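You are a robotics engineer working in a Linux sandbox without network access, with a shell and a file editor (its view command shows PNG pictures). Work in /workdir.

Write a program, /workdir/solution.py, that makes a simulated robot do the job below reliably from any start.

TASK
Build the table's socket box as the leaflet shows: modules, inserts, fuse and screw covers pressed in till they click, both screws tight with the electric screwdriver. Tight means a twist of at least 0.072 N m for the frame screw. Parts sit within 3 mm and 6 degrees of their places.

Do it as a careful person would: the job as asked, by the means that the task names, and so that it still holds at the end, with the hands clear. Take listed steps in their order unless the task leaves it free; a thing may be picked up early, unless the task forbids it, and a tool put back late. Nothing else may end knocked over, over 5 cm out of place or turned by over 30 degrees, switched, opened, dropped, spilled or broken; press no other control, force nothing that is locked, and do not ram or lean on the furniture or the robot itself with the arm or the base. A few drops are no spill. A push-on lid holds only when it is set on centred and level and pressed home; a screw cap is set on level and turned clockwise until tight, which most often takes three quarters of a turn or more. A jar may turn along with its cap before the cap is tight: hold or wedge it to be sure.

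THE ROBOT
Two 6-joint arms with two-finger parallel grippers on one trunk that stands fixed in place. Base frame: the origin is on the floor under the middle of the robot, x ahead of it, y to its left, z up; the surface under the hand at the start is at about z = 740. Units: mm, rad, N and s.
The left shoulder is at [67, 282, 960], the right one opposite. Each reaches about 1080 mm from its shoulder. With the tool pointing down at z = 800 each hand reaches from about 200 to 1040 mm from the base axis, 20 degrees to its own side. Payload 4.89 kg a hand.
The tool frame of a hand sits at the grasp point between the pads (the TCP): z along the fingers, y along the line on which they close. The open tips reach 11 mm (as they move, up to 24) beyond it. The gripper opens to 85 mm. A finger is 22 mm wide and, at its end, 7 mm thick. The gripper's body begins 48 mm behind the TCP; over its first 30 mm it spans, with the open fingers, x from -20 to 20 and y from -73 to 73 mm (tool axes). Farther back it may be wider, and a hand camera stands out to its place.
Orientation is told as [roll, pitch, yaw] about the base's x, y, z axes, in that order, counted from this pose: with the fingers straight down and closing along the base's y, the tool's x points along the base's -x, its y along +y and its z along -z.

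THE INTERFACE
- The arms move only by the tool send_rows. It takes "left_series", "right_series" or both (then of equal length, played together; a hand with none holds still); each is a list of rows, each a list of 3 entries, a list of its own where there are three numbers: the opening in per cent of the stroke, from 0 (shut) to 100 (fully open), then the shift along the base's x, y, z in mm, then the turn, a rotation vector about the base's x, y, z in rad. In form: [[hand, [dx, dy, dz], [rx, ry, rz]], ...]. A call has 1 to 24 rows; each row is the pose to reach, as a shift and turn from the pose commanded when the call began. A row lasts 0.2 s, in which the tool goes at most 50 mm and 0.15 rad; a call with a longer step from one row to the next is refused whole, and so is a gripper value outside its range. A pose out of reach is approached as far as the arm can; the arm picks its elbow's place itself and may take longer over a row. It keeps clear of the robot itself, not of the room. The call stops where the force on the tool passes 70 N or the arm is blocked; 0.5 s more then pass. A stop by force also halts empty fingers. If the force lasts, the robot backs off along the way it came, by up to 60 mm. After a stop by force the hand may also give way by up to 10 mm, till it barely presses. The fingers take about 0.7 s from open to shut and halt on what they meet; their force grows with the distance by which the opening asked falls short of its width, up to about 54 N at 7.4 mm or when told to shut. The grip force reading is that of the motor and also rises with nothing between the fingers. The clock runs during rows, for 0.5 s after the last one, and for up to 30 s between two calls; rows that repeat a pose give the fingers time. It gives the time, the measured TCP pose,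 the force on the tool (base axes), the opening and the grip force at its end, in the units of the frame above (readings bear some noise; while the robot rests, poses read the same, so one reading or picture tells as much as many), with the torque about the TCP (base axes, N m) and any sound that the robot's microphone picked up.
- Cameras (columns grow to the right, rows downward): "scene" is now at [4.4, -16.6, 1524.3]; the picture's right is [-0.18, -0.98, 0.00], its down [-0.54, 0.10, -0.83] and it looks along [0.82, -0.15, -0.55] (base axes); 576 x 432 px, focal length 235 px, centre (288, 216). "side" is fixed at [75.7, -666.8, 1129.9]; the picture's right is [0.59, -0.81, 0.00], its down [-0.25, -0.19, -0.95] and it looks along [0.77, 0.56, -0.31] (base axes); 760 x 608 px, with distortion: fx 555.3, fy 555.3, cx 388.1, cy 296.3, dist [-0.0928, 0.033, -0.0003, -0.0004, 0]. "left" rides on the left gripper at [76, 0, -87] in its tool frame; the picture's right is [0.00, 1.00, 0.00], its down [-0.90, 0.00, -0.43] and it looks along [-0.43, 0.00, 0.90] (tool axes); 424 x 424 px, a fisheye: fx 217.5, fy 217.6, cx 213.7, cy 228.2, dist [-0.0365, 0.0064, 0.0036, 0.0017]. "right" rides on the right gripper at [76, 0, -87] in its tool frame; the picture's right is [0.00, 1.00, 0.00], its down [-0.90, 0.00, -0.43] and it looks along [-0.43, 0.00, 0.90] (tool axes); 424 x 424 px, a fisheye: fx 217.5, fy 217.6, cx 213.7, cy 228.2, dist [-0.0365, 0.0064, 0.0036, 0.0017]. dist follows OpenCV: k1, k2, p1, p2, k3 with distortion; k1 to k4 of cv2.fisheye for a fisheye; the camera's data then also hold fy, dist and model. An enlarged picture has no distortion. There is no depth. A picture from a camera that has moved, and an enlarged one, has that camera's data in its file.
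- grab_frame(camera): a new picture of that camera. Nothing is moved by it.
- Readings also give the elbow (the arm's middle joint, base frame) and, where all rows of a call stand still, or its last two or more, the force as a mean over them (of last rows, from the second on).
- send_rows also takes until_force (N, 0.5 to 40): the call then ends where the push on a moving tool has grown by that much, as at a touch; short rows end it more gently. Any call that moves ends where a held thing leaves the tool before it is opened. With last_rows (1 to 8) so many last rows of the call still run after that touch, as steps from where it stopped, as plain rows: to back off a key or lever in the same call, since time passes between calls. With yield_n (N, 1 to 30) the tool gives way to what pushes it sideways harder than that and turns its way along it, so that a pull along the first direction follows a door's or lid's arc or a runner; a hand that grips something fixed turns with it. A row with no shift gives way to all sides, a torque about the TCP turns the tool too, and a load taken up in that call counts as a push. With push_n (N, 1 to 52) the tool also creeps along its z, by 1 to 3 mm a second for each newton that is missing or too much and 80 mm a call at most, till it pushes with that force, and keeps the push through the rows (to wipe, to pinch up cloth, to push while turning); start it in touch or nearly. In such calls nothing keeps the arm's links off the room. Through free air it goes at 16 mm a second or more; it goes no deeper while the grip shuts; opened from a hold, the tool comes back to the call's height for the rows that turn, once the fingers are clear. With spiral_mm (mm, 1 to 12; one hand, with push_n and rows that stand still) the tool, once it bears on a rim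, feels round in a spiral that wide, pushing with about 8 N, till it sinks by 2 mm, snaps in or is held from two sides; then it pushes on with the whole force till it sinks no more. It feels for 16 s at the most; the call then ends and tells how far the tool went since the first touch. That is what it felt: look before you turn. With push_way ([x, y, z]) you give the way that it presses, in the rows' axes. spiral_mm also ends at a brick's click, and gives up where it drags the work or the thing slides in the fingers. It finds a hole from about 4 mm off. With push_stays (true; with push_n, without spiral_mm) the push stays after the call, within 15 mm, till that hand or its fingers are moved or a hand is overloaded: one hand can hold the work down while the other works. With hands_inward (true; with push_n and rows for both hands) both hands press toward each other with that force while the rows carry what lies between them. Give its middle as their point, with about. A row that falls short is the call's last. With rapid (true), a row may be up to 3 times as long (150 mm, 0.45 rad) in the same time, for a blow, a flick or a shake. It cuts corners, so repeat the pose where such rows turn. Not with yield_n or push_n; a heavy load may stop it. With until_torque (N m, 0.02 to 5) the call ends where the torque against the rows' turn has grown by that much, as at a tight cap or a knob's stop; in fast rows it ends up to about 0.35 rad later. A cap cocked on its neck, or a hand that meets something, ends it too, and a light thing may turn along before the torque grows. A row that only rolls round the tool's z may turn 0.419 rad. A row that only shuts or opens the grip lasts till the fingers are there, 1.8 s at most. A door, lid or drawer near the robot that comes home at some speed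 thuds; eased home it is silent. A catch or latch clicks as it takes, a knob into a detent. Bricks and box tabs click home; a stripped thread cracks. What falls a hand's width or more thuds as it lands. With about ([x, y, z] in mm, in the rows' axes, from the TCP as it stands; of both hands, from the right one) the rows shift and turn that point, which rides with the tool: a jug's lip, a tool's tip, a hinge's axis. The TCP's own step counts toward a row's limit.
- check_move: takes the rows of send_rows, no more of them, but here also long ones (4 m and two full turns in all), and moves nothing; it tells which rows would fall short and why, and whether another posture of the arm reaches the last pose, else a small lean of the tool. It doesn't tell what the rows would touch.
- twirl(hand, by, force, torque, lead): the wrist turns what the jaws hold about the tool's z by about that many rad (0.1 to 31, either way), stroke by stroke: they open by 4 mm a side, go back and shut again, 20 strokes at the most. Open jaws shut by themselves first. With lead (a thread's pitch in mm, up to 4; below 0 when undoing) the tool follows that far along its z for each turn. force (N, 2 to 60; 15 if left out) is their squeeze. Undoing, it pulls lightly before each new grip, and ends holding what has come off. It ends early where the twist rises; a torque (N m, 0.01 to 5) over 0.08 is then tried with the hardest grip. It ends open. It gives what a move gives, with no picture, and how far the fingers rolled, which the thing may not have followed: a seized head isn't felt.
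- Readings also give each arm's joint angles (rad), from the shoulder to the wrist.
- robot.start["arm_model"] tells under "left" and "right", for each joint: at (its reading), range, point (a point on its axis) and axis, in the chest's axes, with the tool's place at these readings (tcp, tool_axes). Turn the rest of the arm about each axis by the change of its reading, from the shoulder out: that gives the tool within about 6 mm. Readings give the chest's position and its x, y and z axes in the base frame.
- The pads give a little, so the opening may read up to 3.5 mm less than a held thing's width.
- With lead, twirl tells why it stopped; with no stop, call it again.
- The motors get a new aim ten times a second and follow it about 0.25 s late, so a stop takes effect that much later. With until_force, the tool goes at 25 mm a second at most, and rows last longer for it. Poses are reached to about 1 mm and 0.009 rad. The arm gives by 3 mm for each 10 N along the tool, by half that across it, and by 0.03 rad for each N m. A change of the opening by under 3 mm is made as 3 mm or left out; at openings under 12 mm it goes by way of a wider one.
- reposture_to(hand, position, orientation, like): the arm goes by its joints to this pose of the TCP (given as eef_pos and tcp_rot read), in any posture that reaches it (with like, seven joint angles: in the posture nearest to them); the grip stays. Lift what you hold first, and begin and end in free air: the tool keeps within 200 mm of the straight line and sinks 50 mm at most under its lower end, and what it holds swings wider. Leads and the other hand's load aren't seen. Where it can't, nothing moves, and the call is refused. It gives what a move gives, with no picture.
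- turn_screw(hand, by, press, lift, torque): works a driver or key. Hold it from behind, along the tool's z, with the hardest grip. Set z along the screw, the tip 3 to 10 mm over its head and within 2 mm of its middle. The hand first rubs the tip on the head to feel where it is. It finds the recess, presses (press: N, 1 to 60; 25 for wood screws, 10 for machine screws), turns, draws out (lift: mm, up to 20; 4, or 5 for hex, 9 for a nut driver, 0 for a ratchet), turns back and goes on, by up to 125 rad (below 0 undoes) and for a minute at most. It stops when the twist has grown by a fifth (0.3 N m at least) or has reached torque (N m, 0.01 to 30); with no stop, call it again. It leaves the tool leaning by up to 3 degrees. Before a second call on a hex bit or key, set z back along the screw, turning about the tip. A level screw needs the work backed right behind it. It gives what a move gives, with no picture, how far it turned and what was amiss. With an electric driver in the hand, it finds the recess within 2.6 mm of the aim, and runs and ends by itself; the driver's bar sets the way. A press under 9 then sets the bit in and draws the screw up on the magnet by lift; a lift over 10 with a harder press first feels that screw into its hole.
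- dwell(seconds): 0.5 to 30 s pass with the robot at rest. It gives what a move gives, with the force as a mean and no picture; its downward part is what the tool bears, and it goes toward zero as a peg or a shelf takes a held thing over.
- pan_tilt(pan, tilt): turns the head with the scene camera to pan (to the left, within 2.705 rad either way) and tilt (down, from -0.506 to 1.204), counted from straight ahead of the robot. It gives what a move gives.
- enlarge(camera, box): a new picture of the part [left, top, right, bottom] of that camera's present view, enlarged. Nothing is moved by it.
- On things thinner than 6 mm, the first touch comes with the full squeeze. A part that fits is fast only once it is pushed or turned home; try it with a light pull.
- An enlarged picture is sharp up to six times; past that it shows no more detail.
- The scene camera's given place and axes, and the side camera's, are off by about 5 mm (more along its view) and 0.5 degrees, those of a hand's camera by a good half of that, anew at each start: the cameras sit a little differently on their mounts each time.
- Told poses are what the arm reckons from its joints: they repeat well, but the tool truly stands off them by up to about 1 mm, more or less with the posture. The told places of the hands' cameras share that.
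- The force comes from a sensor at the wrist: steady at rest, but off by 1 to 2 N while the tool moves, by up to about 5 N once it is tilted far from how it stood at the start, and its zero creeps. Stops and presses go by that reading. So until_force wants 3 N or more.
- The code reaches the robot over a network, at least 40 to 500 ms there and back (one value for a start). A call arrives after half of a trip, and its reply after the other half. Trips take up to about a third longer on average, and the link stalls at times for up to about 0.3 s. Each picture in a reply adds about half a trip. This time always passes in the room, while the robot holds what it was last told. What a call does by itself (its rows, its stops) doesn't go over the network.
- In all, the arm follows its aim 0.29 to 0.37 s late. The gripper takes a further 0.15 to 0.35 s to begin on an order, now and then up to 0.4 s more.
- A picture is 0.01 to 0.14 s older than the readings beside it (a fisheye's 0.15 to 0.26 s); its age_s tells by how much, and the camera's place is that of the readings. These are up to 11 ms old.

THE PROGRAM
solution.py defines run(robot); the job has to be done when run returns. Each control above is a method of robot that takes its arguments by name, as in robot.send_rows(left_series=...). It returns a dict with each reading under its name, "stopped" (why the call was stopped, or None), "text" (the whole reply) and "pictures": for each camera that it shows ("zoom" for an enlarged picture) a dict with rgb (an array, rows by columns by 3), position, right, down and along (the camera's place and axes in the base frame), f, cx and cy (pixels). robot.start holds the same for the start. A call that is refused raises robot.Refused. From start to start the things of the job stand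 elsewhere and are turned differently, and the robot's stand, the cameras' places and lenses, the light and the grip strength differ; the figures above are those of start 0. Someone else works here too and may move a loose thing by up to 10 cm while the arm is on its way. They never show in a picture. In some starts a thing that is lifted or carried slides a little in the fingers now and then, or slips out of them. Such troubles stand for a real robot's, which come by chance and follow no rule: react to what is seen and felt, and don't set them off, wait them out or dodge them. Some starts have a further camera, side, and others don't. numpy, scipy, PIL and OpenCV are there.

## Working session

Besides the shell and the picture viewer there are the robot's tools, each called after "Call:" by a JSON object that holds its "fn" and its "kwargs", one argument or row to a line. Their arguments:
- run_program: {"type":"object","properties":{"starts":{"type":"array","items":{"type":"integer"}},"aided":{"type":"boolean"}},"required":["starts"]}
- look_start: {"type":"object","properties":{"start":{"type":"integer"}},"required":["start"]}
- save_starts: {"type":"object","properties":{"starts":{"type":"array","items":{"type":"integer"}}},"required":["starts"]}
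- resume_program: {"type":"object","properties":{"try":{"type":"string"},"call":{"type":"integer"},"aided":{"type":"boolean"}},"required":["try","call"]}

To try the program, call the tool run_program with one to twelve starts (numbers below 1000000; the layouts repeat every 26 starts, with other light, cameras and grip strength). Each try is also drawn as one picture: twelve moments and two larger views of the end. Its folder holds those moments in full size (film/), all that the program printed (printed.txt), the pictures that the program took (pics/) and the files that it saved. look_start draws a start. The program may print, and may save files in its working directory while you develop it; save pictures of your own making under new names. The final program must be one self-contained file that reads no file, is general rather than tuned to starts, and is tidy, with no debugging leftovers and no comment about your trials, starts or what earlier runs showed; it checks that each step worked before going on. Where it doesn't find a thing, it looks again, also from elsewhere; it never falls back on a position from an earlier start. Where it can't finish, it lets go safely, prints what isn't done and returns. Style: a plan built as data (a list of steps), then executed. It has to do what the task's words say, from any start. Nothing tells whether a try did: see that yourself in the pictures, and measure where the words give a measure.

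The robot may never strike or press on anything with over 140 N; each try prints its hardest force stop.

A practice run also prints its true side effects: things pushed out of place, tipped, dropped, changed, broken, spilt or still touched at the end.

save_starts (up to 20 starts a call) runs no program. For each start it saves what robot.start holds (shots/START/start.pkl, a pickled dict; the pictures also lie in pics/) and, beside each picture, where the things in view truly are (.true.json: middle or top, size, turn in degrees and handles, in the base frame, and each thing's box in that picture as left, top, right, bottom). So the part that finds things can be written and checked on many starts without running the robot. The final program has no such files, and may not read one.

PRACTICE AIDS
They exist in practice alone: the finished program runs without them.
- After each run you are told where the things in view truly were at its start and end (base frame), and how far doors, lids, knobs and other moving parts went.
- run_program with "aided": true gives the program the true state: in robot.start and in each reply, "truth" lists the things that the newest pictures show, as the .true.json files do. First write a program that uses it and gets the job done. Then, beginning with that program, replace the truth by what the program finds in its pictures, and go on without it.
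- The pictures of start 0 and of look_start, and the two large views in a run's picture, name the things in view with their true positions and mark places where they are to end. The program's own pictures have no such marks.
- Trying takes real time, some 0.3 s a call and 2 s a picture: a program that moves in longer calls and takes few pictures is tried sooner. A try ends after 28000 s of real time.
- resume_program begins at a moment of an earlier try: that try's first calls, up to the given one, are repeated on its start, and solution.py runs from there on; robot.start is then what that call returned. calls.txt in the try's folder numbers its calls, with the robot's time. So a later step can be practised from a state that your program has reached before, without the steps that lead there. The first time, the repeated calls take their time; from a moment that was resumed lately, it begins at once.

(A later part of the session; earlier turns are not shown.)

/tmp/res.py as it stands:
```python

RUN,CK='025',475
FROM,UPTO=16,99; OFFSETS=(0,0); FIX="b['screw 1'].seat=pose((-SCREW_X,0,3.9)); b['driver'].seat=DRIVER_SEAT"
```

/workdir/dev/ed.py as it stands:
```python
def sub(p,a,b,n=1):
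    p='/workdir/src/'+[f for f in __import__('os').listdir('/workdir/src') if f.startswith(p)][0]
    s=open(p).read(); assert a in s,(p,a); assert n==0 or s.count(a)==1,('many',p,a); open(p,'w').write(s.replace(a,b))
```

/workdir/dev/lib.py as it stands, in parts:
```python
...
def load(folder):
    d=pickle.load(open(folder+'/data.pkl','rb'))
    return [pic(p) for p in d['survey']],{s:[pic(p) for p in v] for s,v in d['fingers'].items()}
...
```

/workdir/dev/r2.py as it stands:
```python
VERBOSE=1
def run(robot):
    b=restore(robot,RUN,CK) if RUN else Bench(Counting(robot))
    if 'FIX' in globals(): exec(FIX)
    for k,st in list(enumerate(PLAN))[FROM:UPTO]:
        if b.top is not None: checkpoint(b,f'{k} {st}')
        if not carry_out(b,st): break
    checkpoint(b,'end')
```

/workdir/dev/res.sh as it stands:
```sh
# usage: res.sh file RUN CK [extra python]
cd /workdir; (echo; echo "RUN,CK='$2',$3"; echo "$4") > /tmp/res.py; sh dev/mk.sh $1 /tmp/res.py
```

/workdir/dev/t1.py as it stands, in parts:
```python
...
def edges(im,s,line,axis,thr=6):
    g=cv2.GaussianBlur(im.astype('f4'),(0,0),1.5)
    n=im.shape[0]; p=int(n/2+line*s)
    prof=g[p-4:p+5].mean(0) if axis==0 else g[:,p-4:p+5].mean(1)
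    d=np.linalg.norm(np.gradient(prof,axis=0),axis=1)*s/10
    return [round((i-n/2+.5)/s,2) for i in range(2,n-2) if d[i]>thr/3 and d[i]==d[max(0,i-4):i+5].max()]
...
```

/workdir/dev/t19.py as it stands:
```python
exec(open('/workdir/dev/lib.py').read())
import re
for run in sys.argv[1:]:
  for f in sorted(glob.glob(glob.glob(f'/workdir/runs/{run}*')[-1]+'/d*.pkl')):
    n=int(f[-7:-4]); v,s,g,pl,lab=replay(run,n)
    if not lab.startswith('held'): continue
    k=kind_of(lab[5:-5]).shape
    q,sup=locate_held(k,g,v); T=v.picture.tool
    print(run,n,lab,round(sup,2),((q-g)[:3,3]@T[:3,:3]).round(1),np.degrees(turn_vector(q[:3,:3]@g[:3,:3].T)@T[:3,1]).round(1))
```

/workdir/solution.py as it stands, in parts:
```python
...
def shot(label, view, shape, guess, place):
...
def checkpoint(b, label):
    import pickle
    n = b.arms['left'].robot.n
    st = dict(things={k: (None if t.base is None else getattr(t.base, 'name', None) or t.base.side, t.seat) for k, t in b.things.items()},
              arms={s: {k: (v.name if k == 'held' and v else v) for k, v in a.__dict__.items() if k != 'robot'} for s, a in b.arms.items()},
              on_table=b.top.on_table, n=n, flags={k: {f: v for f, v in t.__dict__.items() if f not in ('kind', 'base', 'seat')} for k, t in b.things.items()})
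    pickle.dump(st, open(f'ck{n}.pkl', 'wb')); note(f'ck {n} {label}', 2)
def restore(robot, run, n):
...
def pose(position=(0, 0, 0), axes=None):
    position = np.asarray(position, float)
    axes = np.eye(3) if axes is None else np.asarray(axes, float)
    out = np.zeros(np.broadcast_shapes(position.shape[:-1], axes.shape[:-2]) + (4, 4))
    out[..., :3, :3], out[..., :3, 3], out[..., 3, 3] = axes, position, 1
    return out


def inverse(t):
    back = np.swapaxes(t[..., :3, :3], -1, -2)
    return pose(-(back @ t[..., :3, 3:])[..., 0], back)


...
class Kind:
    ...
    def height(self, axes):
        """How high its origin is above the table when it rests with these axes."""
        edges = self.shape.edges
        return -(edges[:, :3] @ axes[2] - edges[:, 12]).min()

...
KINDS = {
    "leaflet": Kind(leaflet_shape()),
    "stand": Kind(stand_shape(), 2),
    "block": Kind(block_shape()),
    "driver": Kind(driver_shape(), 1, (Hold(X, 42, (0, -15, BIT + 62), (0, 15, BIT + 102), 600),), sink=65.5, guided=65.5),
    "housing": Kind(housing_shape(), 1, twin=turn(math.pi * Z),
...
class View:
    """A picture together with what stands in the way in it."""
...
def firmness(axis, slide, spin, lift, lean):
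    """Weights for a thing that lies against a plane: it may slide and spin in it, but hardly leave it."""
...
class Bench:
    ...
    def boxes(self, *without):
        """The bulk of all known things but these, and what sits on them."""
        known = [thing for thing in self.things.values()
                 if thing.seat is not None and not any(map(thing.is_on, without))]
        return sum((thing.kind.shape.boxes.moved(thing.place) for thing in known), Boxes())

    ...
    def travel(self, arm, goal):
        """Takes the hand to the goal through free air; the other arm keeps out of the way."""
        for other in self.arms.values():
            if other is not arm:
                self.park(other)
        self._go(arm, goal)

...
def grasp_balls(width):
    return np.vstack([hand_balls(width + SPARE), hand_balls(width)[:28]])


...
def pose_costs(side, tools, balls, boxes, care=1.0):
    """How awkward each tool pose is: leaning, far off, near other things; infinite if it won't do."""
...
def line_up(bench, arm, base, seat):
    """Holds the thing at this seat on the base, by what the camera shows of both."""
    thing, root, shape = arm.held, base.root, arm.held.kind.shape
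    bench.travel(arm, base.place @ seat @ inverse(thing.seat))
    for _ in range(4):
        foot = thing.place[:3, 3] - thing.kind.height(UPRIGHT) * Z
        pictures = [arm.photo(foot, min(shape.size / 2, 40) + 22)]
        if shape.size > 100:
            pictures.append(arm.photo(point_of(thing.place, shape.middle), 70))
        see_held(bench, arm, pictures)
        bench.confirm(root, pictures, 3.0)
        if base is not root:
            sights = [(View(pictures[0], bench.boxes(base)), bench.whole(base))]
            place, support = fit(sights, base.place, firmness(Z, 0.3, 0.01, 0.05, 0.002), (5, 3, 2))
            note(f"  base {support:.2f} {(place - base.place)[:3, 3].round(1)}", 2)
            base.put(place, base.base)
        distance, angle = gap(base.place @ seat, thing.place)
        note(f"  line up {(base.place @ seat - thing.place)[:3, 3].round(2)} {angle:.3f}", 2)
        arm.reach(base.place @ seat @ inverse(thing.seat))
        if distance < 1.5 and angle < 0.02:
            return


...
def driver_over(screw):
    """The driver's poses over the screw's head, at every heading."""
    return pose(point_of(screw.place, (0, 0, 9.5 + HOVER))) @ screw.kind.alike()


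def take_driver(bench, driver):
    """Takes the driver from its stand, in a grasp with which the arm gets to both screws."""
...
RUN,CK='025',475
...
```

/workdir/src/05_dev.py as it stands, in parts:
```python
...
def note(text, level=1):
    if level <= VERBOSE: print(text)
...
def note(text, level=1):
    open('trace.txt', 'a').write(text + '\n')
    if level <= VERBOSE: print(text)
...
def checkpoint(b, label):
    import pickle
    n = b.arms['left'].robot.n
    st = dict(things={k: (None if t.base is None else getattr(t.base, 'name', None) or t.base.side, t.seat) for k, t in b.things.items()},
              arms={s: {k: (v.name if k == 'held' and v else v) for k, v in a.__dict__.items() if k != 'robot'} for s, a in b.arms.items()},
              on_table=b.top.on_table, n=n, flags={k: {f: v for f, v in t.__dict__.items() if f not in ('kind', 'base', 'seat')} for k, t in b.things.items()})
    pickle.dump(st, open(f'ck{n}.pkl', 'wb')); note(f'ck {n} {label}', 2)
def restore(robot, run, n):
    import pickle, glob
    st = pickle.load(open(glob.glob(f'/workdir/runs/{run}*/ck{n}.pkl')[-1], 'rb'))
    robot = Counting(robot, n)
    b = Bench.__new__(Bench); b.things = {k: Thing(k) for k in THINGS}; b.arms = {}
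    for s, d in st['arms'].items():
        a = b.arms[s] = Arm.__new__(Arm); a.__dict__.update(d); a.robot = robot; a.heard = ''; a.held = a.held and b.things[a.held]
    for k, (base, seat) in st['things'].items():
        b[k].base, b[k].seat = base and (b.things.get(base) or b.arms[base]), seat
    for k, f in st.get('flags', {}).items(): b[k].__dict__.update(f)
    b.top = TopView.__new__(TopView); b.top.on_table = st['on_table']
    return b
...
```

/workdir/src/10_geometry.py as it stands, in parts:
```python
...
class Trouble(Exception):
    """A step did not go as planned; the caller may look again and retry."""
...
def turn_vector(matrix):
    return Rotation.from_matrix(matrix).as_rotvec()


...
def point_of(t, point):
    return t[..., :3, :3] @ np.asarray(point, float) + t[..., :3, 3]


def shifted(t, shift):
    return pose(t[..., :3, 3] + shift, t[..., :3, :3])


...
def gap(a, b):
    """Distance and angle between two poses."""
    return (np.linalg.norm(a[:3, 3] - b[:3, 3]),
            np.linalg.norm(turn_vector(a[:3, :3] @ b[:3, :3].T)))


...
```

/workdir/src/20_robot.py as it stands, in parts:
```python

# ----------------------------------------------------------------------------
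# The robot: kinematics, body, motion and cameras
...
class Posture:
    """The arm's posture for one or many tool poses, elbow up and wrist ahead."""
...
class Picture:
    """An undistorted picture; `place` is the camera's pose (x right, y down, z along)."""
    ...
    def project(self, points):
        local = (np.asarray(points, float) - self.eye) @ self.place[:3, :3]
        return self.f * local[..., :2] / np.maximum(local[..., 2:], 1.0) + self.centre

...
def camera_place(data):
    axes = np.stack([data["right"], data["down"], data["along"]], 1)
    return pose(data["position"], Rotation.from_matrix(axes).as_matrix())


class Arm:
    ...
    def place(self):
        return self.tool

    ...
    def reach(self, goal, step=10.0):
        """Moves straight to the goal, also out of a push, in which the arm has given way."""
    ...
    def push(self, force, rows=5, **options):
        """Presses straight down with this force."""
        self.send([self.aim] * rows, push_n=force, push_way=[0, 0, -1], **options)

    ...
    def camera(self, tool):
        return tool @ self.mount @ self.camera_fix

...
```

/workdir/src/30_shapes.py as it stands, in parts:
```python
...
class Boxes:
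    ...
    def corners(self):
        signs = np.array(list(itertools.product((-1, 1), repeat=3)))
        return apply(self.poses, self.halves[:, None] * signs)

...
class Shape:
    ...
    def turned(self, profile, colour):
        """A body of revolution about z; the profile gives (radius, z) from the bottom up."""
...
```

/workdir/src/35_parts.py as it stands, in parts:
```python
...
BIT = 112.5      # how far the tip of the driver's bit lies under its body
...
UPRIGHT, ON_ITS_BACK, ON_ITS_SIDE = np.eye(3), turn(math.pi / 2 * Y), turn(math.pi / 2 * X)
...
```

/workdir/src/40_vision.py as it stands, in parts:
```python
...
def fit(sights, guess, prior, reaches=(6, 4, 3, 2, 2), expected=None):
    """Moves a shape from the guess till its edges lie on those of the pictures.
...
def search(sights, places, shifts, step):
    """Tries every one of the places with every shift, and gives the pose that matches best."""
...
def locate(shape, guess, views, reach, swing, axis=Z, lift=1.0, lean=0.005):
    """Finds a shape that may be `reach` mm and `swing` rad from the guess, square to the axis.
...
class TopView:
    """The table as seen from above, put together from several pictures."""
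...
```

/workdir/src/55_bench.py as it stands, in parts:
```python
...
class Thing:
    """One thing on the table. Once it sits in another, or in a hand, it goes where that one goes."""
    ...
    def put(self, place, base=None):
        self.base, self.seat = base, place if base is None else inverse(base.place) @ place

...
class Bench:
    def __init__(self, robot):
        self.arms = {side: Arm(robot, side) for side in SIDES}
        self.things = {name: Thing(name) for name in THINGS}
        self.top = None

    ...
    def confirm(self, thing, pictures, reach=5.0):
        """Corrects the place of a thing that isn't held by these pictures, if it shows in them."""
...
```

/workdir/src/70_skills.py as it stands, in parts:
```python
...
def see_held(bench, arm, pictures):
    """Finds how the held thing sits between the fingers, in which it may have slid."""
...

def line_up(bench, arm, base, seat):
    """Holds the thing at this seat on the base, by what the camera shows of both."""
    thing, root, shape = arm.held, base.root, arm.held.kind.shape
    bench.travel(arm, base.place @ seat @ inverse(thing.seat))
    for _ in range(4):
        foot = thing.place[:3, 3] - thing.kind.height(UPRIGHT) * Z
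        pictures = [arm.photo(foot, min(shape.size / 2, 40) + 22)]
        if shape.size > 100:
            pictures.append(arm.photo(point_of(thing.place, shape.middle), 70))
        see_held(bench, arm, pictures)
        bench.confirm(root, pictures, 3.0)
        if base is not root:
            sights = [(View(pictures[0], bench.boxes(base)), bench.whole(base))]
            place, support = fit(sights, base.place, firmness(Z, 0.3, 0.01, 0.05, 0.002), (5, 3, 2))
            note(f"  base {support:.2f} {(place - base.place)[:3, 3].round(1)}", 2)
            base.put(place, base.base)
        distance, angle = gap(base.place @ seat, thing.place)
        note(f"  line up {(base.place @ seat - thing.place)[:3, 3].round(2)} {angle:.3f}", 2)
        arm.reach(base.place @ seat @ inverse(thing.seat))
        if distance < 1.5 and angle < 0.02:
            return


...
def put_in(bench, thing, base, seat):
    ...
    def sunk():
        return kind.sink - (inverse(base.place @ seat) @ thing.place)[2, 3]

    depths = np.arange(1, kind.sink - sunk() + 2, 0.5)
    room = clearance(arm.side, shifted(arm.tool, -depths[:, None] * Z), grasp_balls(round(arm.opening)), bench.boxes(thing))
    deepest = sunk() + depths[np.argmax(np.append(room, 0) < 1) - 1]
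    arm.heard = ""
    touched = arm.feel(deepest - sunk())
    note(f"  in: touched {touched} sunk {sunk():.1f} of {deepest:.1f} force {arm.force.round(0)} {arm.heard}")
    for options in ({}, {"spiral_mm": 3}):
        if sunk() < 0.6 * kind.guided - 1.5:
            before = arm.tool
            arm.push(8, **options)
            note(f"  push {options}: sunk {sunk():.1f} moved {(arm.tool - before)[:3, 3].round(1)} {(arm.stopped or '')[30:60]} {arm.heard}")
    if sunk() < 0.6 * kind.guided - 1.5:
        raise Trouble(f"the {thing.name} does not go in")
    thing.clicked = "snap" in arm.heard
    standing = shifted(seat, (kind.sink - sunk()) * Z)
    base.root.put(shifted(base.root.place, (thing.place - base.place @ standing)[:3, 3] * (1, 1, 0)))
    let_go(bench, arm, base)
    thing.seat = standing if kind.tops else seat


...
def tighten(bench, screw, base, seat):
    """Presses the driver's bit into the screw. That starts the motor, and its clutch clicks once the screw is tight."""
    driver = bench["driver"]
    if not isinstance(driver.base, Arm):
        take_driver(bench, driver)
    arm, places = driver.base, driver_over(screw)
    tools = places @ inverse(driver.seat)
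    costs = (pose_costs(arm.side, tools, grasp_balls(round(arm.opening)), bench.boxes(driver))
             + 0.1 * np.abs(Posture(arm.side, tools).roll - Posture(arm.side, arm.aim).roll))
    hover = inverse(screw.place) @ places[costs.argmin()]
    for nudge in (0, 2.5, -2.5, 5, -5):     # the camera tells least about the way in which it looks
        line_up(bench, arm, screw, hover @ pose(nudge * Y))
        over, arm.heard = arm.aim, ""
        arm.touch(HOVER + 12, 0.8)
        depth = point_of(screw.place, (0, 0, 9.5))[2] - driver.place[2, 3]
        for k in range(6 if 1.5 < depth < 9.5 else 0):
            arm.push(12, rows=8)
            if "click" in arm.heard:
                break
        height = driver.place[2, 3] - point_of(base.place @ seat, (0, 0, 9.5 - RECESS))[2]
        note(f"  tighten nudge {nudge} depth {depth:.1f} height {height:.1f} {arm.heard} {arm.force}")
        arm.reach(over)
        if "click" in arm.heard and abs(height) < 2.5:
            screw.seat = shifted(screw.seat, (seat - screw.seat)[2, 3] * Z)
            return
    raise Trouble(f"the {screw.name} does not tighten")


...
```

View /workdir/pics/m.png

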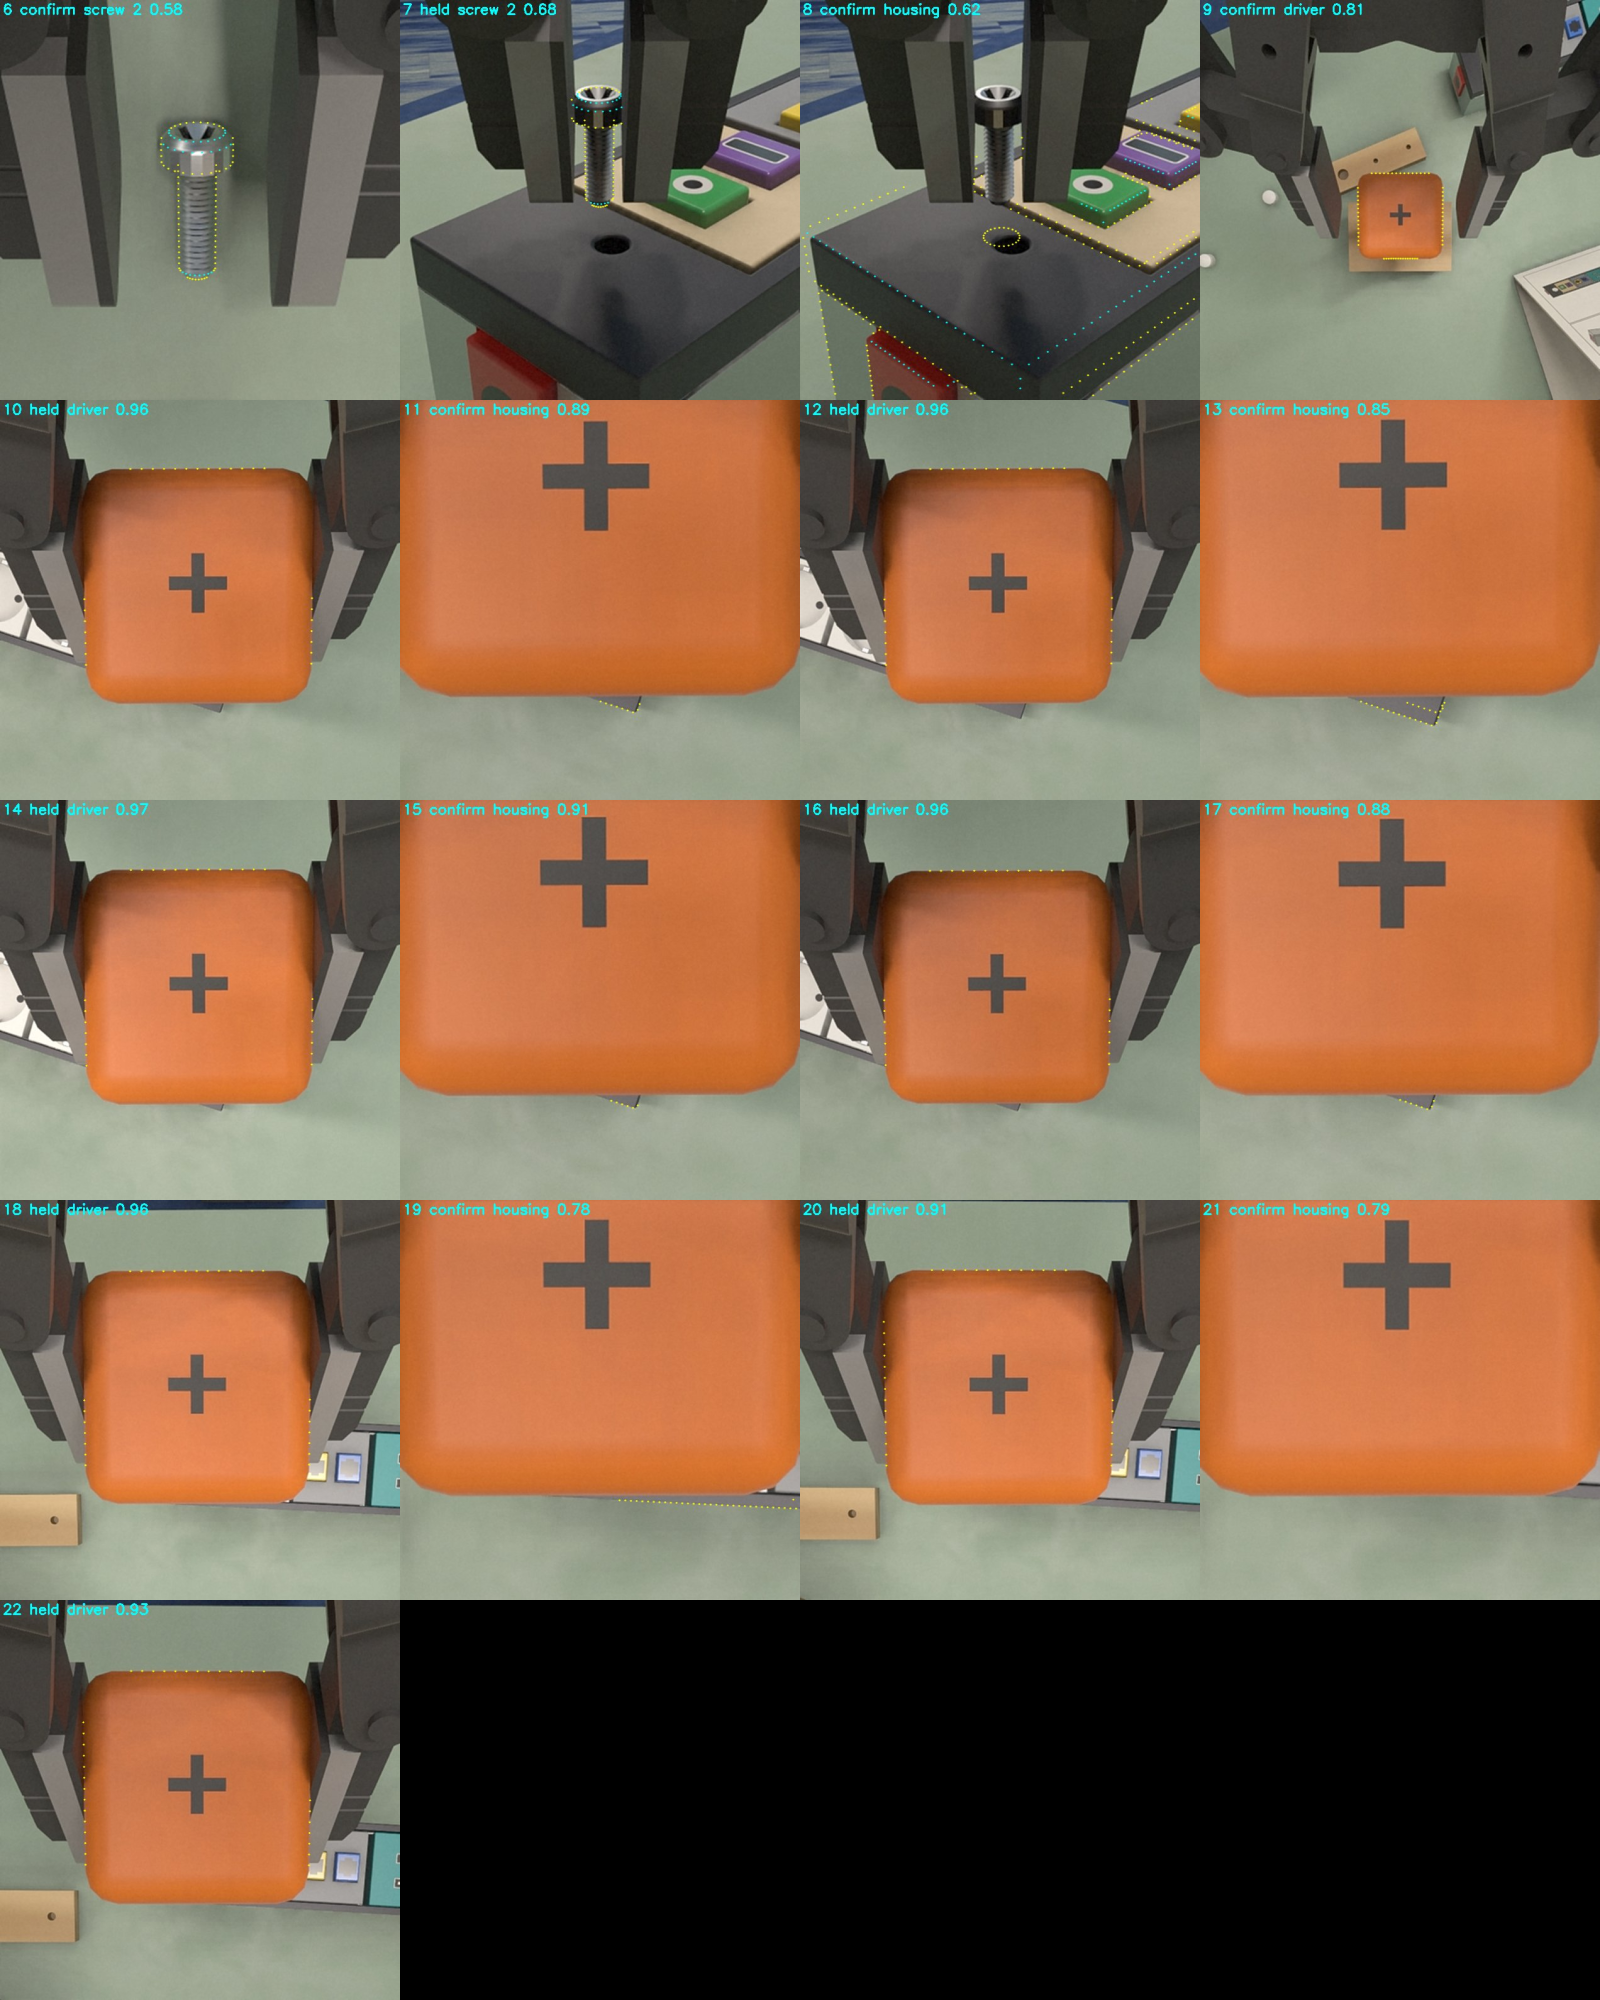

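```bash
cd /workdir && cat > /tmp/e.py <<'EOF'
exec(open('/workdir/dev/ed.py').read())
sub('35', '''        return -(edges[:, :3] @ axes[2] - edges[:, 12]).min()''', '''        return -(edges[:, :3] @ axes[2] - edges[:, 12] * np.linalg.norm(np.cross(edges[:, 3:6], axes[2]), axis=1)).min()''')
sub('70', "firmness(Z, 0.3, 0.01, 0.05, 0.002), (5, 3, 2))", "firmness(Z, 0.3, 0.5 / base.kind.shape.size, 0.05, 0.001), (5, 3, 2))")
open('/workdir/src/20_robot.py','a').write('''

def head_photo(robot, point, table):
    """An enlarged picture of what lies round the point, from the head's camera."""
    lens = robot.start["pictures"]["scene"]
    whole = Picture(np.asarray(lens["rgb"]), camera_place(lens), lens["f"], np.array([lens["cx"], lens["cy"]]))
    spot = np.clip(whole.project(point), 48, np.array(whole.rgb.shape[1::-1]) - 48)
    box = [int(v) for v in (*(spot - (44, 33)), *(spot + (44, 33)))]
    data = robot.enlarge(camera="scene", box=box)["pictures"]["zoom"]
    rgb = np.asarray(data["rgb"])
    return Picture(rgb, camera_place(data), data["f"], np.array([data["cx"], data["cy"]]) - 0.5,
                   table=np.median(rgb[::4, ::4], (0, 1)) + 3)
''')
EOF
python3 /tmp/e.py && cat > dev/x1.py <<'EOF'
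def run(robot):
    import pickle
    first=pickle.load(open('/workdir/shots/6/start.pkl','rb'))
    b=restore(robot,RUN,CK); b['frame'].seat=pose((0,0,25.5))
    r=b.arms['left'].robot; r.start=first
    d=b['driver']; take_driver(b,d); arm=d.base; out=[]
    for name in ('screw 1','screw 2'):
        places=driver_over(b[name]); tools=places@inverse(d.seat)
        costs=pose_costs(arm.side,tools,grasp_balls(42),b.boxes(d))+0.1*np.abs(Posture(arm.side,tools).roll-Posture(arm.side,arm.aim).roll)
        b.travel(arm,tools[costs.argmin()])
        p=head_photo(r,d.place[:3,3]+70*Z,None); p.tool,p.opening=arm.tool,arm.opening
        shot('head',View(p),d.kind.shape,d.place,d.place); shot('head',View(p,b.boxes(b['housing'])),b.whole(b['housing']),b['housing'].place,b['housing'].place)
        print(p.rgb.shape,p.f,p.centre,p.place.round(3))
        r.grab_frame(camera='scene')
        print([t for t in r.last['truth'] if 'driver' in t['name'] or 'screw' in t['name']], d.place.round(3), b[name].place[:3,3])
        checkpoint(b,name)
EOF
sh dev/res.sh dev/x1.py 037 534 ""; python3 -c "
import solution as s
for k,v in s.KINDS.items(): print(k,[round(v.height(r),2) for r in v.rests],end='; ')"
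```

```text
leaflet [np.float64(-0.0)]; stand [np.float64(35.0)]; block [np.float64(7.5)]; driver [np.float64(-0.94)]; housing [np.float64(18.72)]; frame [np.float64(5.5)]; switch [np.float64(22.0)]; mains [np.float64(22.0)]; charger [np.float64(22.0)]; grey carrier [np.float64(22.0)]; beige carrier [np.float64(22.0)]; inlet [np.float64(13.0)]; grommet [np.float64(13.0)]; fuse [np.float64(6.0)]; cover [np.float64(5.0)]; screw [np.float64(3.76)]; blue insert [np.float64(7.5), np.float64(13.0)]; yellow insert [np.float64(7.5), np.float64(13.0)]; purple insert [np.float64(7.5), np.float64(13.0)]; green insert [np.float64(7.5), np.float64(13.0)]; 
```

Call:
{"fn": "resume_program", "kwargs": {
  "try": "runs/037_start6",
  "call": 534,
  "aided": true
}}

```text
start 6: the program ran to its end; ended at 1101 s after 17 calls; force stops 0; side effects: tbox driver power is still touched; picture: runs/038_start6/film.png
truly, at the start (base frame, mm): socket box housing middle [796.0, 59.0, 760.0], turned -94.0 degrees; power inlet middle [922.0, -59.0, 753.0], turned 177.0 degrees; cable grommet middle [709.0, -197.0, 753.0], turned -30.0 degrees; trim frame middle [710.0, 50.0, 745.0], turned -90.0 degrees; switch module middle [854.0, 348.0, 763.0], turned -163.0 degrees; mains module middle [669.0, 453.0, 762.0], turned 22.0 degrees; mains module middle [919.0, 504.0, 762.0], turned -17.0 degrees; charger module middle [888.0, 236.0, 762.0], turned 167.0 degrees; grey jack carrier middle [756.0, 309.0, 762.0], turned 27.0 degrees; beige jack carrier middle [751.0, 417.0, 762.0], turned -163.0 degrees; blue network insert middle [657.0, -360.0, 747.0], turned 164.0 degrees; yellow network insert middle [653.0, 29.0, 747.0], turned 171.0 degrees; purple video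 insert middle [746.0, -362.0, 747.0], turned 128.0 degrees; green audio insert middle [909.0, -5.0, 747.0], turned -148.0 degrees; fuse carrier middle [729.0, -267.0, 746.0], turned 6.0 degrees; frame screw middle [655.0, -110.0, 744.0], turned -58.0 degrees
truly, at the end (base frame, mm): socket box housing middle [796.0, 59.0, 760.0], turned -93.0 degrees; power inlet middle [806.0, 232.0, 767.0], turned 87.0 degrees; cable grommet middle [785.0, -114.0, 767.0], turned -94.0 degrees; trim frame middle [796.0, 59.0, 785.0], turned -94.0 degrees; switch module middle [803.0, 181.0, 771.0], turned -93.0 degrees; mains module middle [800.0, 133.0, 770.0], turned -94.0 degrees; mains module middle [797.0, 84.0, 770.0], turned -94.0 degrees; charger module middle [794.0, 35.0, 770.0], turned 86.0 degrees; grey jack carrier middle [791.0, -14.0, 770.0], turned -94.0 degrees; beige jack carrier middle [788.0, -63.0, 770.0], turned 87.0 degrees; blue network insert middle [792.0, -4.0, 782.0], turned -94.0 degrees; yellow network insert middle [791.0, -25.0, 782.0], turned 86.0 degrees; purple video insert middle [789.0, -53.0, 782.0], turned -93.0 degrees; green audio insert middle [788.0, -74.0, 782.0], turned -93.0 degrees; fuse carrier middle [803.0, 170.0, 784.0], turned -168.0 degrees; frame screw middle [805.0, 214.0, 789.0], turned 122.0 degrees
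driver: r w42 30>30 c0.9
(432, 576, 3) 1817.9 [627.9 431.5] [[ 2.6000e-02 -6.9900e-01  7.1500e-01 -1.6000e+00]
 [-1.0000e+00 -1.8000e-02  1.9000e-02  2.2000e+00]
 [ 0.0000e+00 -7.1500e-01 -6.9900e-01  1.5075e+03]
 [ 0.0000e+00  0.0000e+00  0.0000e+00  1.0000e+00]]
[{'name': 'frame screw', 'centre': [805.0, 214.0, 789.0], 'size': [9.0, 9.0, 20.0], 'yaw': 122.0, 'tilt': 0, 'foot_top_z': [779.0, 799.0]}] [[ 7.10000e-01  7.04000e-01 -4.00000e-03  8.11117e+02]
 [-7.04000e-01  7.10000e-01 -1.00000e-03  2.13400e+02]
 [ 3.00000e-03  3.00000e-03  1.00000e+00  8.04477e+02]
 [ 0.00000e+00  0.00000e+00  0.00000e+00  1.00000e+00]] [809.93051058 213.22846611 789.11632666]
(432, 576, 3) 1817.9 [ 78.  398.8] [[ 2.6000e-02 -6.9900e-01  7.1500e-01 -1.6000e+00]
 [-1.0000e+00 -1.8000e-02  1.9000e-02  2.1000e+00]
 [ 0.0000e+00 -7.1500e-01 -6.9900e-01  1.5075e+03]
 [ 0.0000e+00  0.0000e+00  0.0000e+00  1.0000e+00]]
[{'name': 'frame screw', 'centre': [805.0, 214.0, 789.0], 'size': [9.0, 9.0, 20.0], 'yaw': 122.0, 'tilt': 0, 'foot_top_z': [779.0, 799.0]}] [[ 5.03000e-01  8.65000e-01 -0.00000e+00  7.89536e+02]
 [-8.65000e-01  5.03000e-01 -0.00000e+00 -9.61330e+01]
 [ 0.00000e+00  0.00000e+00  1.00000e+00  8.03754e+02]
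 [ 0.00000e+00  0.00000e+00  0.00000e+00  1.00000e+00]] [789.53658408 -96.09918522 788.41497911]
```

```bash
cd /workdir && python3 dev/d.py 038 1:5 800; cat dev/d.py; grep -n "def replay" -A16 dev/lib.py
```

```text
import sys,glob,cv2,numpy as np,os
run=sorted(glob.glob('/workdir/runs/*'),key=os.path.getmtime)[-1] if sys.argv[1]=='-' else glob.glob(f'/workdir/runs/{sys.argv[1]}*')[-1]
fs=sorted(glob.glob(run+'/d*.jpg')); ids=[]
for a in sys.argv[2].split(','):
    ids+=list(range(int(a.split(':')[0]),int(a.split(':')[1])+1)) if ':' in a else [int(a)]
ims=[cv2.imread(fs[i]) for i in ids if i<len(fs)]; size=int(sys.argv[3]) if len(sys.argv)>3 else 400; cols=min(len(ims),1600//size)
M=np.zeros(((len(ims)+cols-1)//cols*size,cols*size,3),'u1')
for k,im in enumerate(ims): M[k//cols*size:(k//cols+1)*size,k%cols*size:(k%cols+1)*size]=cv2.resize(im,(size,size),interpolation=cv2.INTER_AREA)
cv2.imwrite('/workdir/pics/m.png',M)
57:def replay(run,n):
58-    d=pickle.load(open(glob.glob(f'/workdir/runs/{run}*')[-1]+f'/d{n:03d}.pkl','rb'))
59-    v=View(Picture(**d['picture'])); v.blockers=Boxes(*d['blockers']); s=Shape(1); s.edges,s.spots,s.colours,s.boxes=d['edges'].astype(float),d['spots'].astype(float),d['colours'],Boxes(*d['boxes'])
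60-    return v,s,d['guess'],d['place'],d['label']
```

View /workdir/pics/m.png

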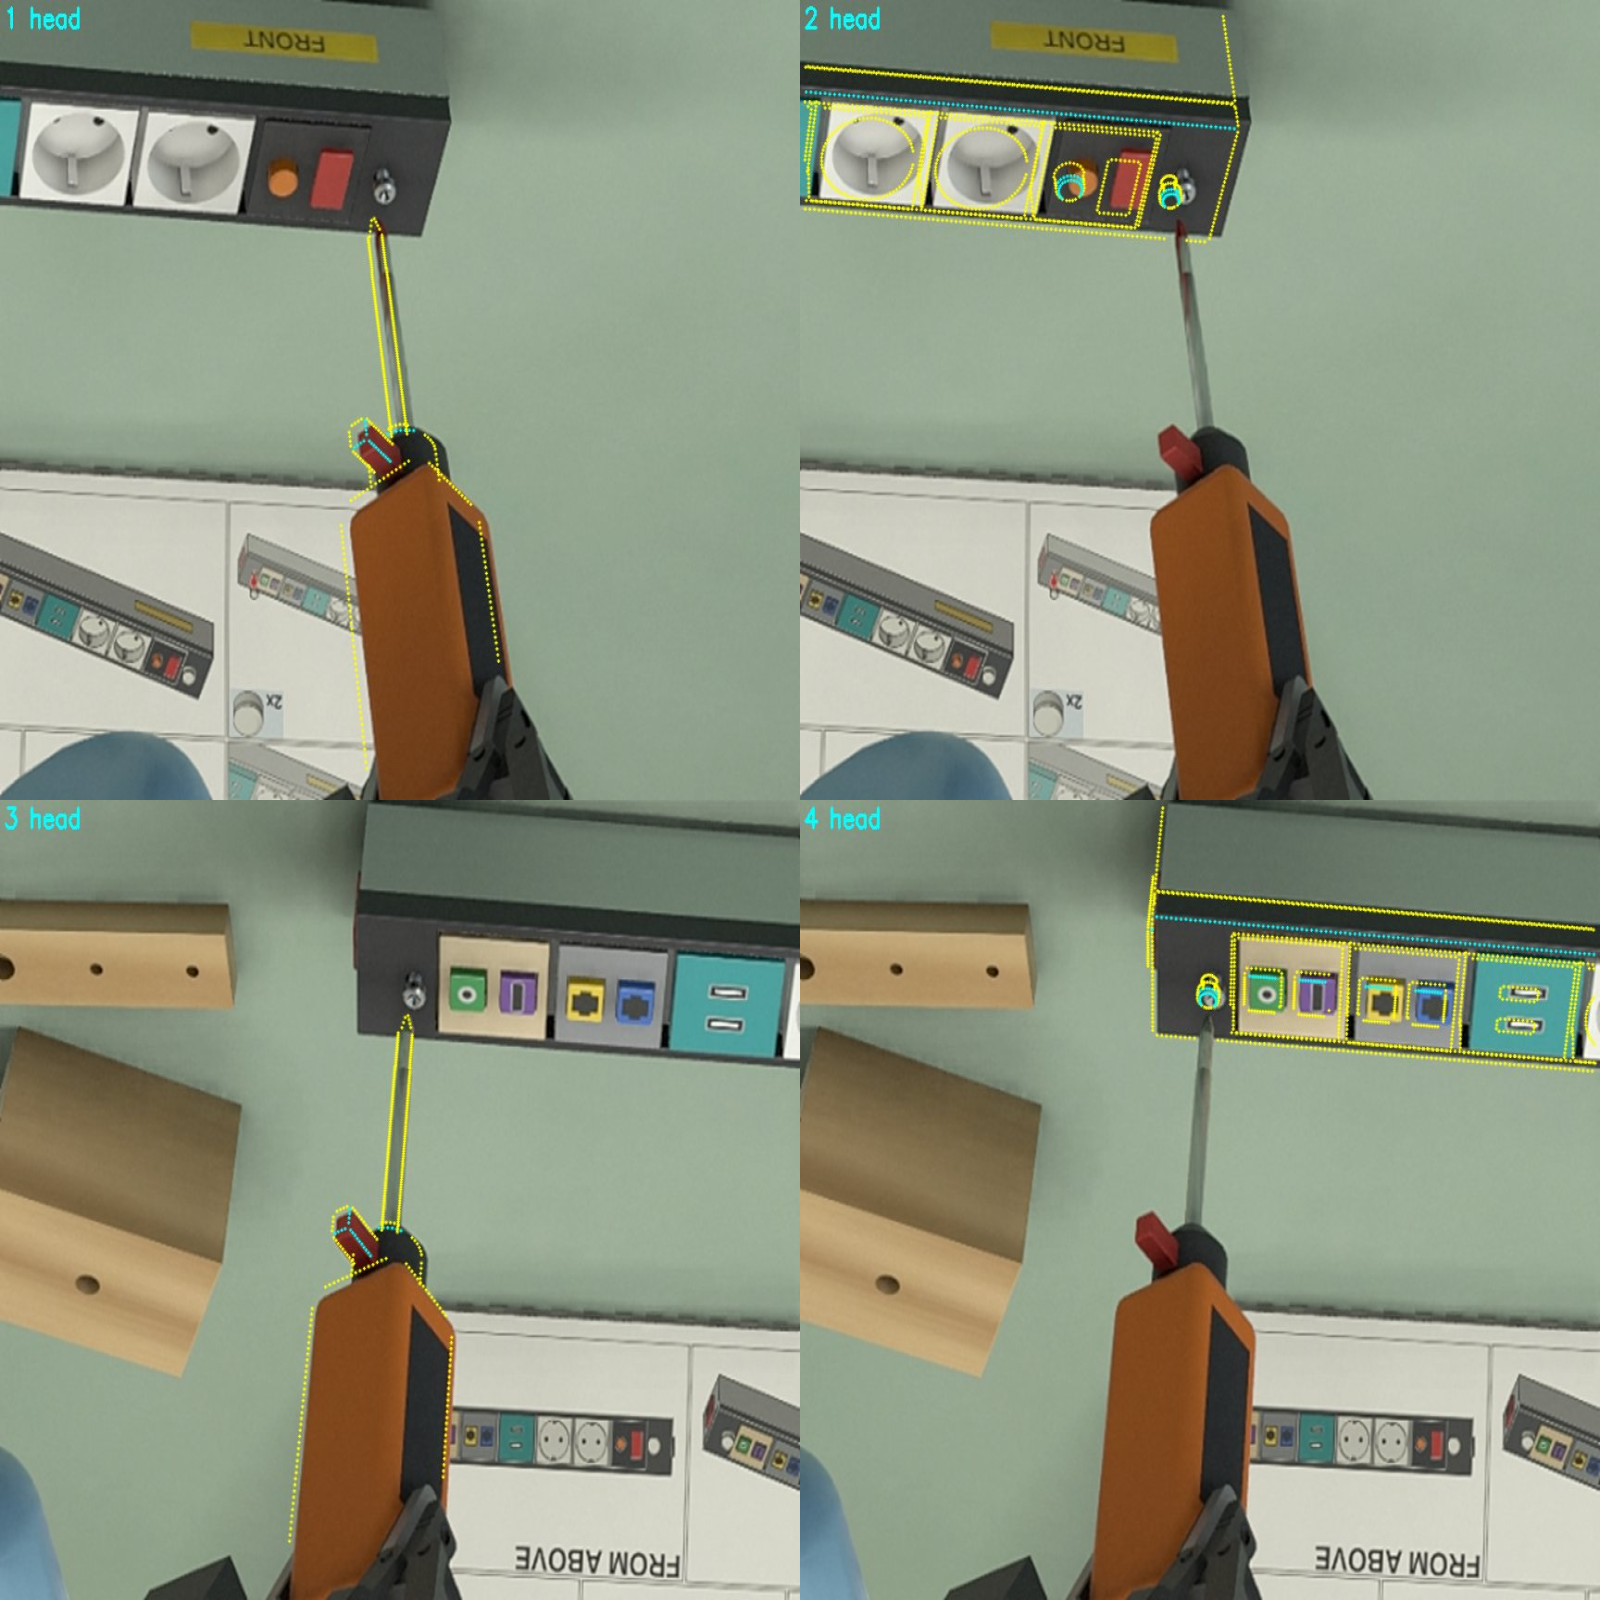

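```bash
cd /workdir && cat > /tmp/e.py <<'EOF'
exec(open('/workdir/dev/ed.py').read())
s=open('/workdir/src/20_robot.py').read(); s=s[:s.index('\n\ndef head_photo')]+'''

class Head:
    """The head's camera, which is never turned."""

    def __init__(self, robot):
        self.robot, lens = robot, robot.start["pictures"]["scene"]
        self.whole = Picture(np.asarray(lens["rgb"]), camera_place(lens), lens["f"], np.array([lens["cx"], lens["cy"]]))

    def photo(self, point, arm):
        """An enlarged picture of what lies round the point, where this arm works."""
        half = np.array([44, 33])
        spot = np.clip(self.whole.project(point), half, self.whole.rgb.shape[1::-1] - half)
        data = self.robot.enlarge(camera="scene", box=[int(v) for v in (*(spot - half), *(spot + half))])["pictures"]["zoom"]
        rgb = np.asarray(data["rgb"])
        return Picture(rgb, camera_place(data), data["f"], np.array([data["cx"], data["cy"]]) - 0.5,
                       arm.tool, arm.opening, np.median(rgb[::4, ::4], (0, 1)) + 3)
'''
open('/workdir/src/20_robot.py','w').write(s)
sub('35', '''        return -(edges[:, :3] @ axes[2] - edges[:, 12] * np.linalg.norm(np.cross(edges[:, 3:6], axes[2]), axis=1)).min()''',
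'''        rounded = edges[:, :3] @ axes[2] - edges[:, 12] * np.linalg.norm(np.cross(edges[:, 3:6], axes[2]), axis=1)
        return -min(rounded.min(), (self.shape.boxes.corners() @ axes[2]).min())''')
sub('55', '''        self.things = {name: Thing(name)''', '''        self.head = Head(robot)
        self.things = {name: Thing(name)''')
sub('05', "    b.top = TopView.__new__", '''    import re
    lay = int(re.search(r'start(\\d+)', glob.glob(f'/workdir/runs/{run}*')[-1]).group(1))
    b.head = Head.__new__(Head); b.head.robot = robot
    if 'head' in st: b.head.whole = st['head']
    else:
        lens = pickle.load(open(f'/workdir/shots/{lay}/start.pkl', 'rb'))['pictures']['scene']
        b.head.whole = Picture(np.asarray(lens["rgb"]), camera_place(lens), lens["f"], np.array([lens["cx"], lens["cy"]]))
    if isinstance(b.head.whole, dict): b.head.whole = Picture(**b.head.whole)
    b.top = TopView.__new__''')
sub('05', "on_table=b.top.on_table, n=n,", "on_table=b.top.on_table, n=n, head=dict(b.head.whole.__dict__),")
s=open('/workdir/src/70_skills.py').read()
a=s.index('def line_up('); b=s.index('# ------', a)
s=s[:a]+'''def see_from_hand(bench, arm, base):
    """Finds the held thing and the base under it in the same pictures."""
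    thing, shape = arm.held, arm.held.kind.shape
    foot = thing.place[:3, 3] - thing.kind.height(UPRIGHT) * Z
    pictures = [arm.photo(foot, min(shape.size / 2, 40) + 22)]
    if shape.size > 100:
        pictures.append(arm.photo(point_of(thing.place, shape.middle), 70))
    see_held(bench, arm, pictures)
    bench.confirm(base.root, pictures, 4.0)
    if base is not base.root:
        sights = [(View(pictures[0], bench.boxes(base)), bench.whole(base))]
        place, support = fit(sights, base.place, firmness(Z, 0.3, 0.5 / base.kind.shape.size, 0.05, 0.001), (5, 3, 2))
        note(f"  base {support:.2f} {(place - base.place)[:3, 3].round(1)}", 2)
        base.put(place, base.base)


def see_from_head(bench, arm, base):
    """Finds the driver's bit and the base in a picture from the head, since the driver's body hides both from the hand."""
    driver, root, target = arm.held, base.root, base.place[:3, 3]
    see_held(bench, arm, [arm.photo(point_of(driver.place, (BIT + 100) * Z), 40)])
    picture = bench.head.photo(driver.place[:3, 3] + 20 * Z, arm)
    view = View(picture, bench.boxes(root))
    place, score = locate(bench.whole(root), root.place, [view], 24, 0.02, lift=0.1)
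    note(f"  #{shot(f'head {root.name} {score:.2f}', view, bench.whole(root), root.place, place)} head {root.name} {score:.2f} {(place - root.place)[:3, 3].round(1)}", 1 + (score > 0.6))
    picture.place = shifted(picture.place, target - point_of(place @ inverse(root.place), target))
    place, support = locate(driver.kind.shape, driver.place, [View(picture)], 10, 0.02, lift=0.1, lean=0.01)
    note(f"  #{shot(f'head driver {support:.2f}', View(picture), driver.kind.shape, driver.place, place)} head driver {support:.2f} {(place - driver.place)[:3, 3].round(1)} {(1000 * turn_vector(place[:3, :3] @ driver.place[:3, :3].T)).round(0)}", 1)
    if min(score, support) < 0.4:
        raise Trouble(f"the driver and the {root.name} don't show together")
    driver.put(shifted(driver.place, (place - driver.place)[:3, 3]), arm)


def line_up(bench, arm, base, seat):
    """Holds the thing at this seat on the base, by what a camera shows of both."""
    thing = arm.held
    bench.travel(arm, base.place @ seat @ inverse(thing.seat))
    for _ in range(4):
        (see_from_head if thing is bench["driver"] else see_from_hand)(bench, arm, base)
        distance, angle = gap(base.place @ seat, thing.place)
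        note(f"  line up {(base.place @ seat - thing.place)[:3, 3].round(2)} {angle:.3f}", 2)
        arm.reach(base.place @ seat @ inverse(thing.seat))
        if distance < 1.5 and angle < 0.02:
            return


'''+s[b:]
open('/workdir/src/70_skills.py','w').write(s)
sub('70', '''    for options in ({}, {"spiral_mm": 3}):
        if sunk() < 0.6 * kind.guided - 1.5:
            before = arm.tool
            arm.push(8, **options)
            note(f"  push {options}: sunk {sunk():.1f} moved {(arm.tool - before)[:3, 3].round(1)} {(arm.stopped or '')[30:60]} {arm.heard}")
    if sunk() < 0.6 * kind.guided - 1.5:
        raise Trouble(f"the {thing.name} does not go in")
''', '''    stalls = 0
    while sunk() < max(0.6 * kind.guided - 1.5, kind.guided - 7):
        if stalls == 2:
            raise Trouble(f"the {thing.name} does not go in")
        before = arm.tool
        arm.push(8, **({"spiral_mm": 3} if stalls else {}))
        stalls += before[2, 3] - arm.tool[2, 3] < 1
        note(f"  push {stalls}: sunk {sunk():.1f} moved {(arm.tool - before)[:3, 3].round(1)} {(arm.stopped or '')[30:60]} {arm.heard}")
''')
sub('70', "for nudge in (0, 2.5, -2.5, 5, -5):     # the camera tells least about the way in which it looks\n        line_up(bench, arm, screw, hover @ pose(nudge * Y))",
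 "for nudge in (0, 1.5, -1.5, 3, -3):     # the camera tells least about the way in which it looks\n        line_up(bench, arm, screw, shifted(hover, nudge * screw.place[0, :3]))")
sub('70', "range(6 if 1.5 < depth < 9.5 else 0)", "range(6 if 2 < depth < 8.5 else 0)")
EOF
python3 /tmp/e.py && sh dev/res.sh dev/r2.py 037 534 "FROM,UPTO=17,99; OFFSETS=(0,); FIX=\"b['frame'].seat=pose((0,0,25.5)); b['housing'].seat[0,3]-=3.5\""
```

```text
(no output)
```

Call:
{"fn": "resume_program", "kwargs": {
  "try": "runs/037_start6",
  "call": 534,
  "aided": true
}}

```text
start 6: the program ran to its end; ended at 1143 s after 49 calls; force stops 0; side effects: tbox driver power is still touched; picture: runs/039_start6/film.png
truly, at the start (base frame, mm): socket box housing middle [796.0, 59.0, 760.0], turned -94.0 degrees; power inlet middle [922.0, -59.0, 753.0], turned 177.0 degrees; cable grommet middle [709.0, -197.0, 753.0], turned -30.0 degrees; trim frame middle [710.0, 50.0, 745.0], turned -90.0 degrees; switch module middle [854.0, 348.0, 763.0], turned -163.0 degrees; mains module middle [669.0, 453.0, 762.0], turned 22.0 degrees; mains module middle [919.0, 504.0, 762.0], turned -17.0 degrees; charger module middle [888.0, 236.0, 762.0], turned 167.0 degrees; grey jack carrier middle [756.0, 309.0, 762.0], turned 27.0 degrees; beige jack carrier middle [751.0, 417.0, 762.0], turned -163.0 degrees; blue network insert middle [657.0, -360.0, 747.0], turned 164.0 degrees; yellow network insert middle [653.0, 29.0, 747.0], turned 171.0 degrees; purple video insert middle [746.0, -362.0, 747.0], turned 128.0 degrees; green audio insert middle [909.0, -5.0, 747.0], turned -148.0 degrees; fuse carrier middle [729.0, -267.0, 746.0], turned 6.0 degrees; frame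 screw middle [655.0, -110.0, 744.0], turned -58.0 degrees
truly, at the end (base frame, mm): socket box housing middle [795.0, 59.0, 760.0], turned -93.0 degrees; power inlet middle [804.0, 232.0, 767.0], turned 87.0 degrees; trim frame middle [795.0, 59.0, 785.0], turned -93.0 degrees; switch module middle [802.0, 182.0, 771.0], turned -93.0 degrees; mains module middle [799.0, 133.0, 770.0], turned -93.0 degrees; mains module middle [796.0, 84.0, 770.0], turned -93.0 degrees; charger module middle [793.0, 35.0, 770.0], turned 87.0 degrees; grey jack carrier middle [791.0, -14.0, 770.0], turned -93.0 degrees; beige jack carrier middle [788.0, -63.0, 770.0], turned 87.0 degrees; blue network insert middle [791.0, -4.0, 782.0], turned -93.0 degrees; yellow network insert middle [790.0, -25.0, 782.0], turned 87.0 degrees; purple video insert middle [788.0, -52.0, 782.0], turned -92.0 degrees; green audio insert middle [788.0, -73.0, 782.0], turned -93.0 degrees; fuse carrier middle [801.0, 171.0, 784.0], turned -168.0 degrees; frame screw middle [803.0, 214.0, 785.0], turned -2.0 degrees; screw cover middle [854.0, -481.0, 745.0], turned 36.0 degrees
driver: r w42 30>30 c0.9
  #3 head driver 0.73 [ 0.9 -0.7 -0. ] [-9.  4. 31.]
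  tighten nudge 0 depth 0.9 height 7.5  [-1.1  1.  -3.5]
  #6 head driver 0.65 [2.2 0.3 0. ] [  5.  -2. -16.]
  #7 held 0.96 [-2.5 -0.5 -1.5] -0.2 true-est [ -0.4   1.2 -15.5] tilt 0/0
  #9 head driver 0.70 [ 1.5 -0.2 -0. ] [  3.   6. -28.]
  tighten nudge 1.5 depth 2.9 height 0.4 heard: click [-1.3  0.7  8.4]
  #10 held 0.96 [-1.5 -0.5 -0.9] -0.1 
  #12 head driver 0.77 [-0.4 -1.8 -0. ] [-3.  4.  8.]
  #15 head driver 0.75 [-0.  -0.2 -0. ] [-3.  4. 12.]
  tighten nudge 0 depth 1.3 height 7.1  [-1.2  1.4 -4.7]
  #16 held 0.66 [-2.3 -0.8  1.1] -0.2 
  #18 head driver 0.76 [ 3.4 -1.3 -0. ] [-1.  5. 10.]
  #19 held 0.39 [-2.  -1.4 -0.3] -0.1 
  #21 head driver 0.78 [ 1.9 -1.3 -0. ] [-1. 12.  5.]
  #22 held 0.33 [-1.5 -1.5 -0.5] -0.1 
tighten the screw 2: the driver does not show between the fingers
```

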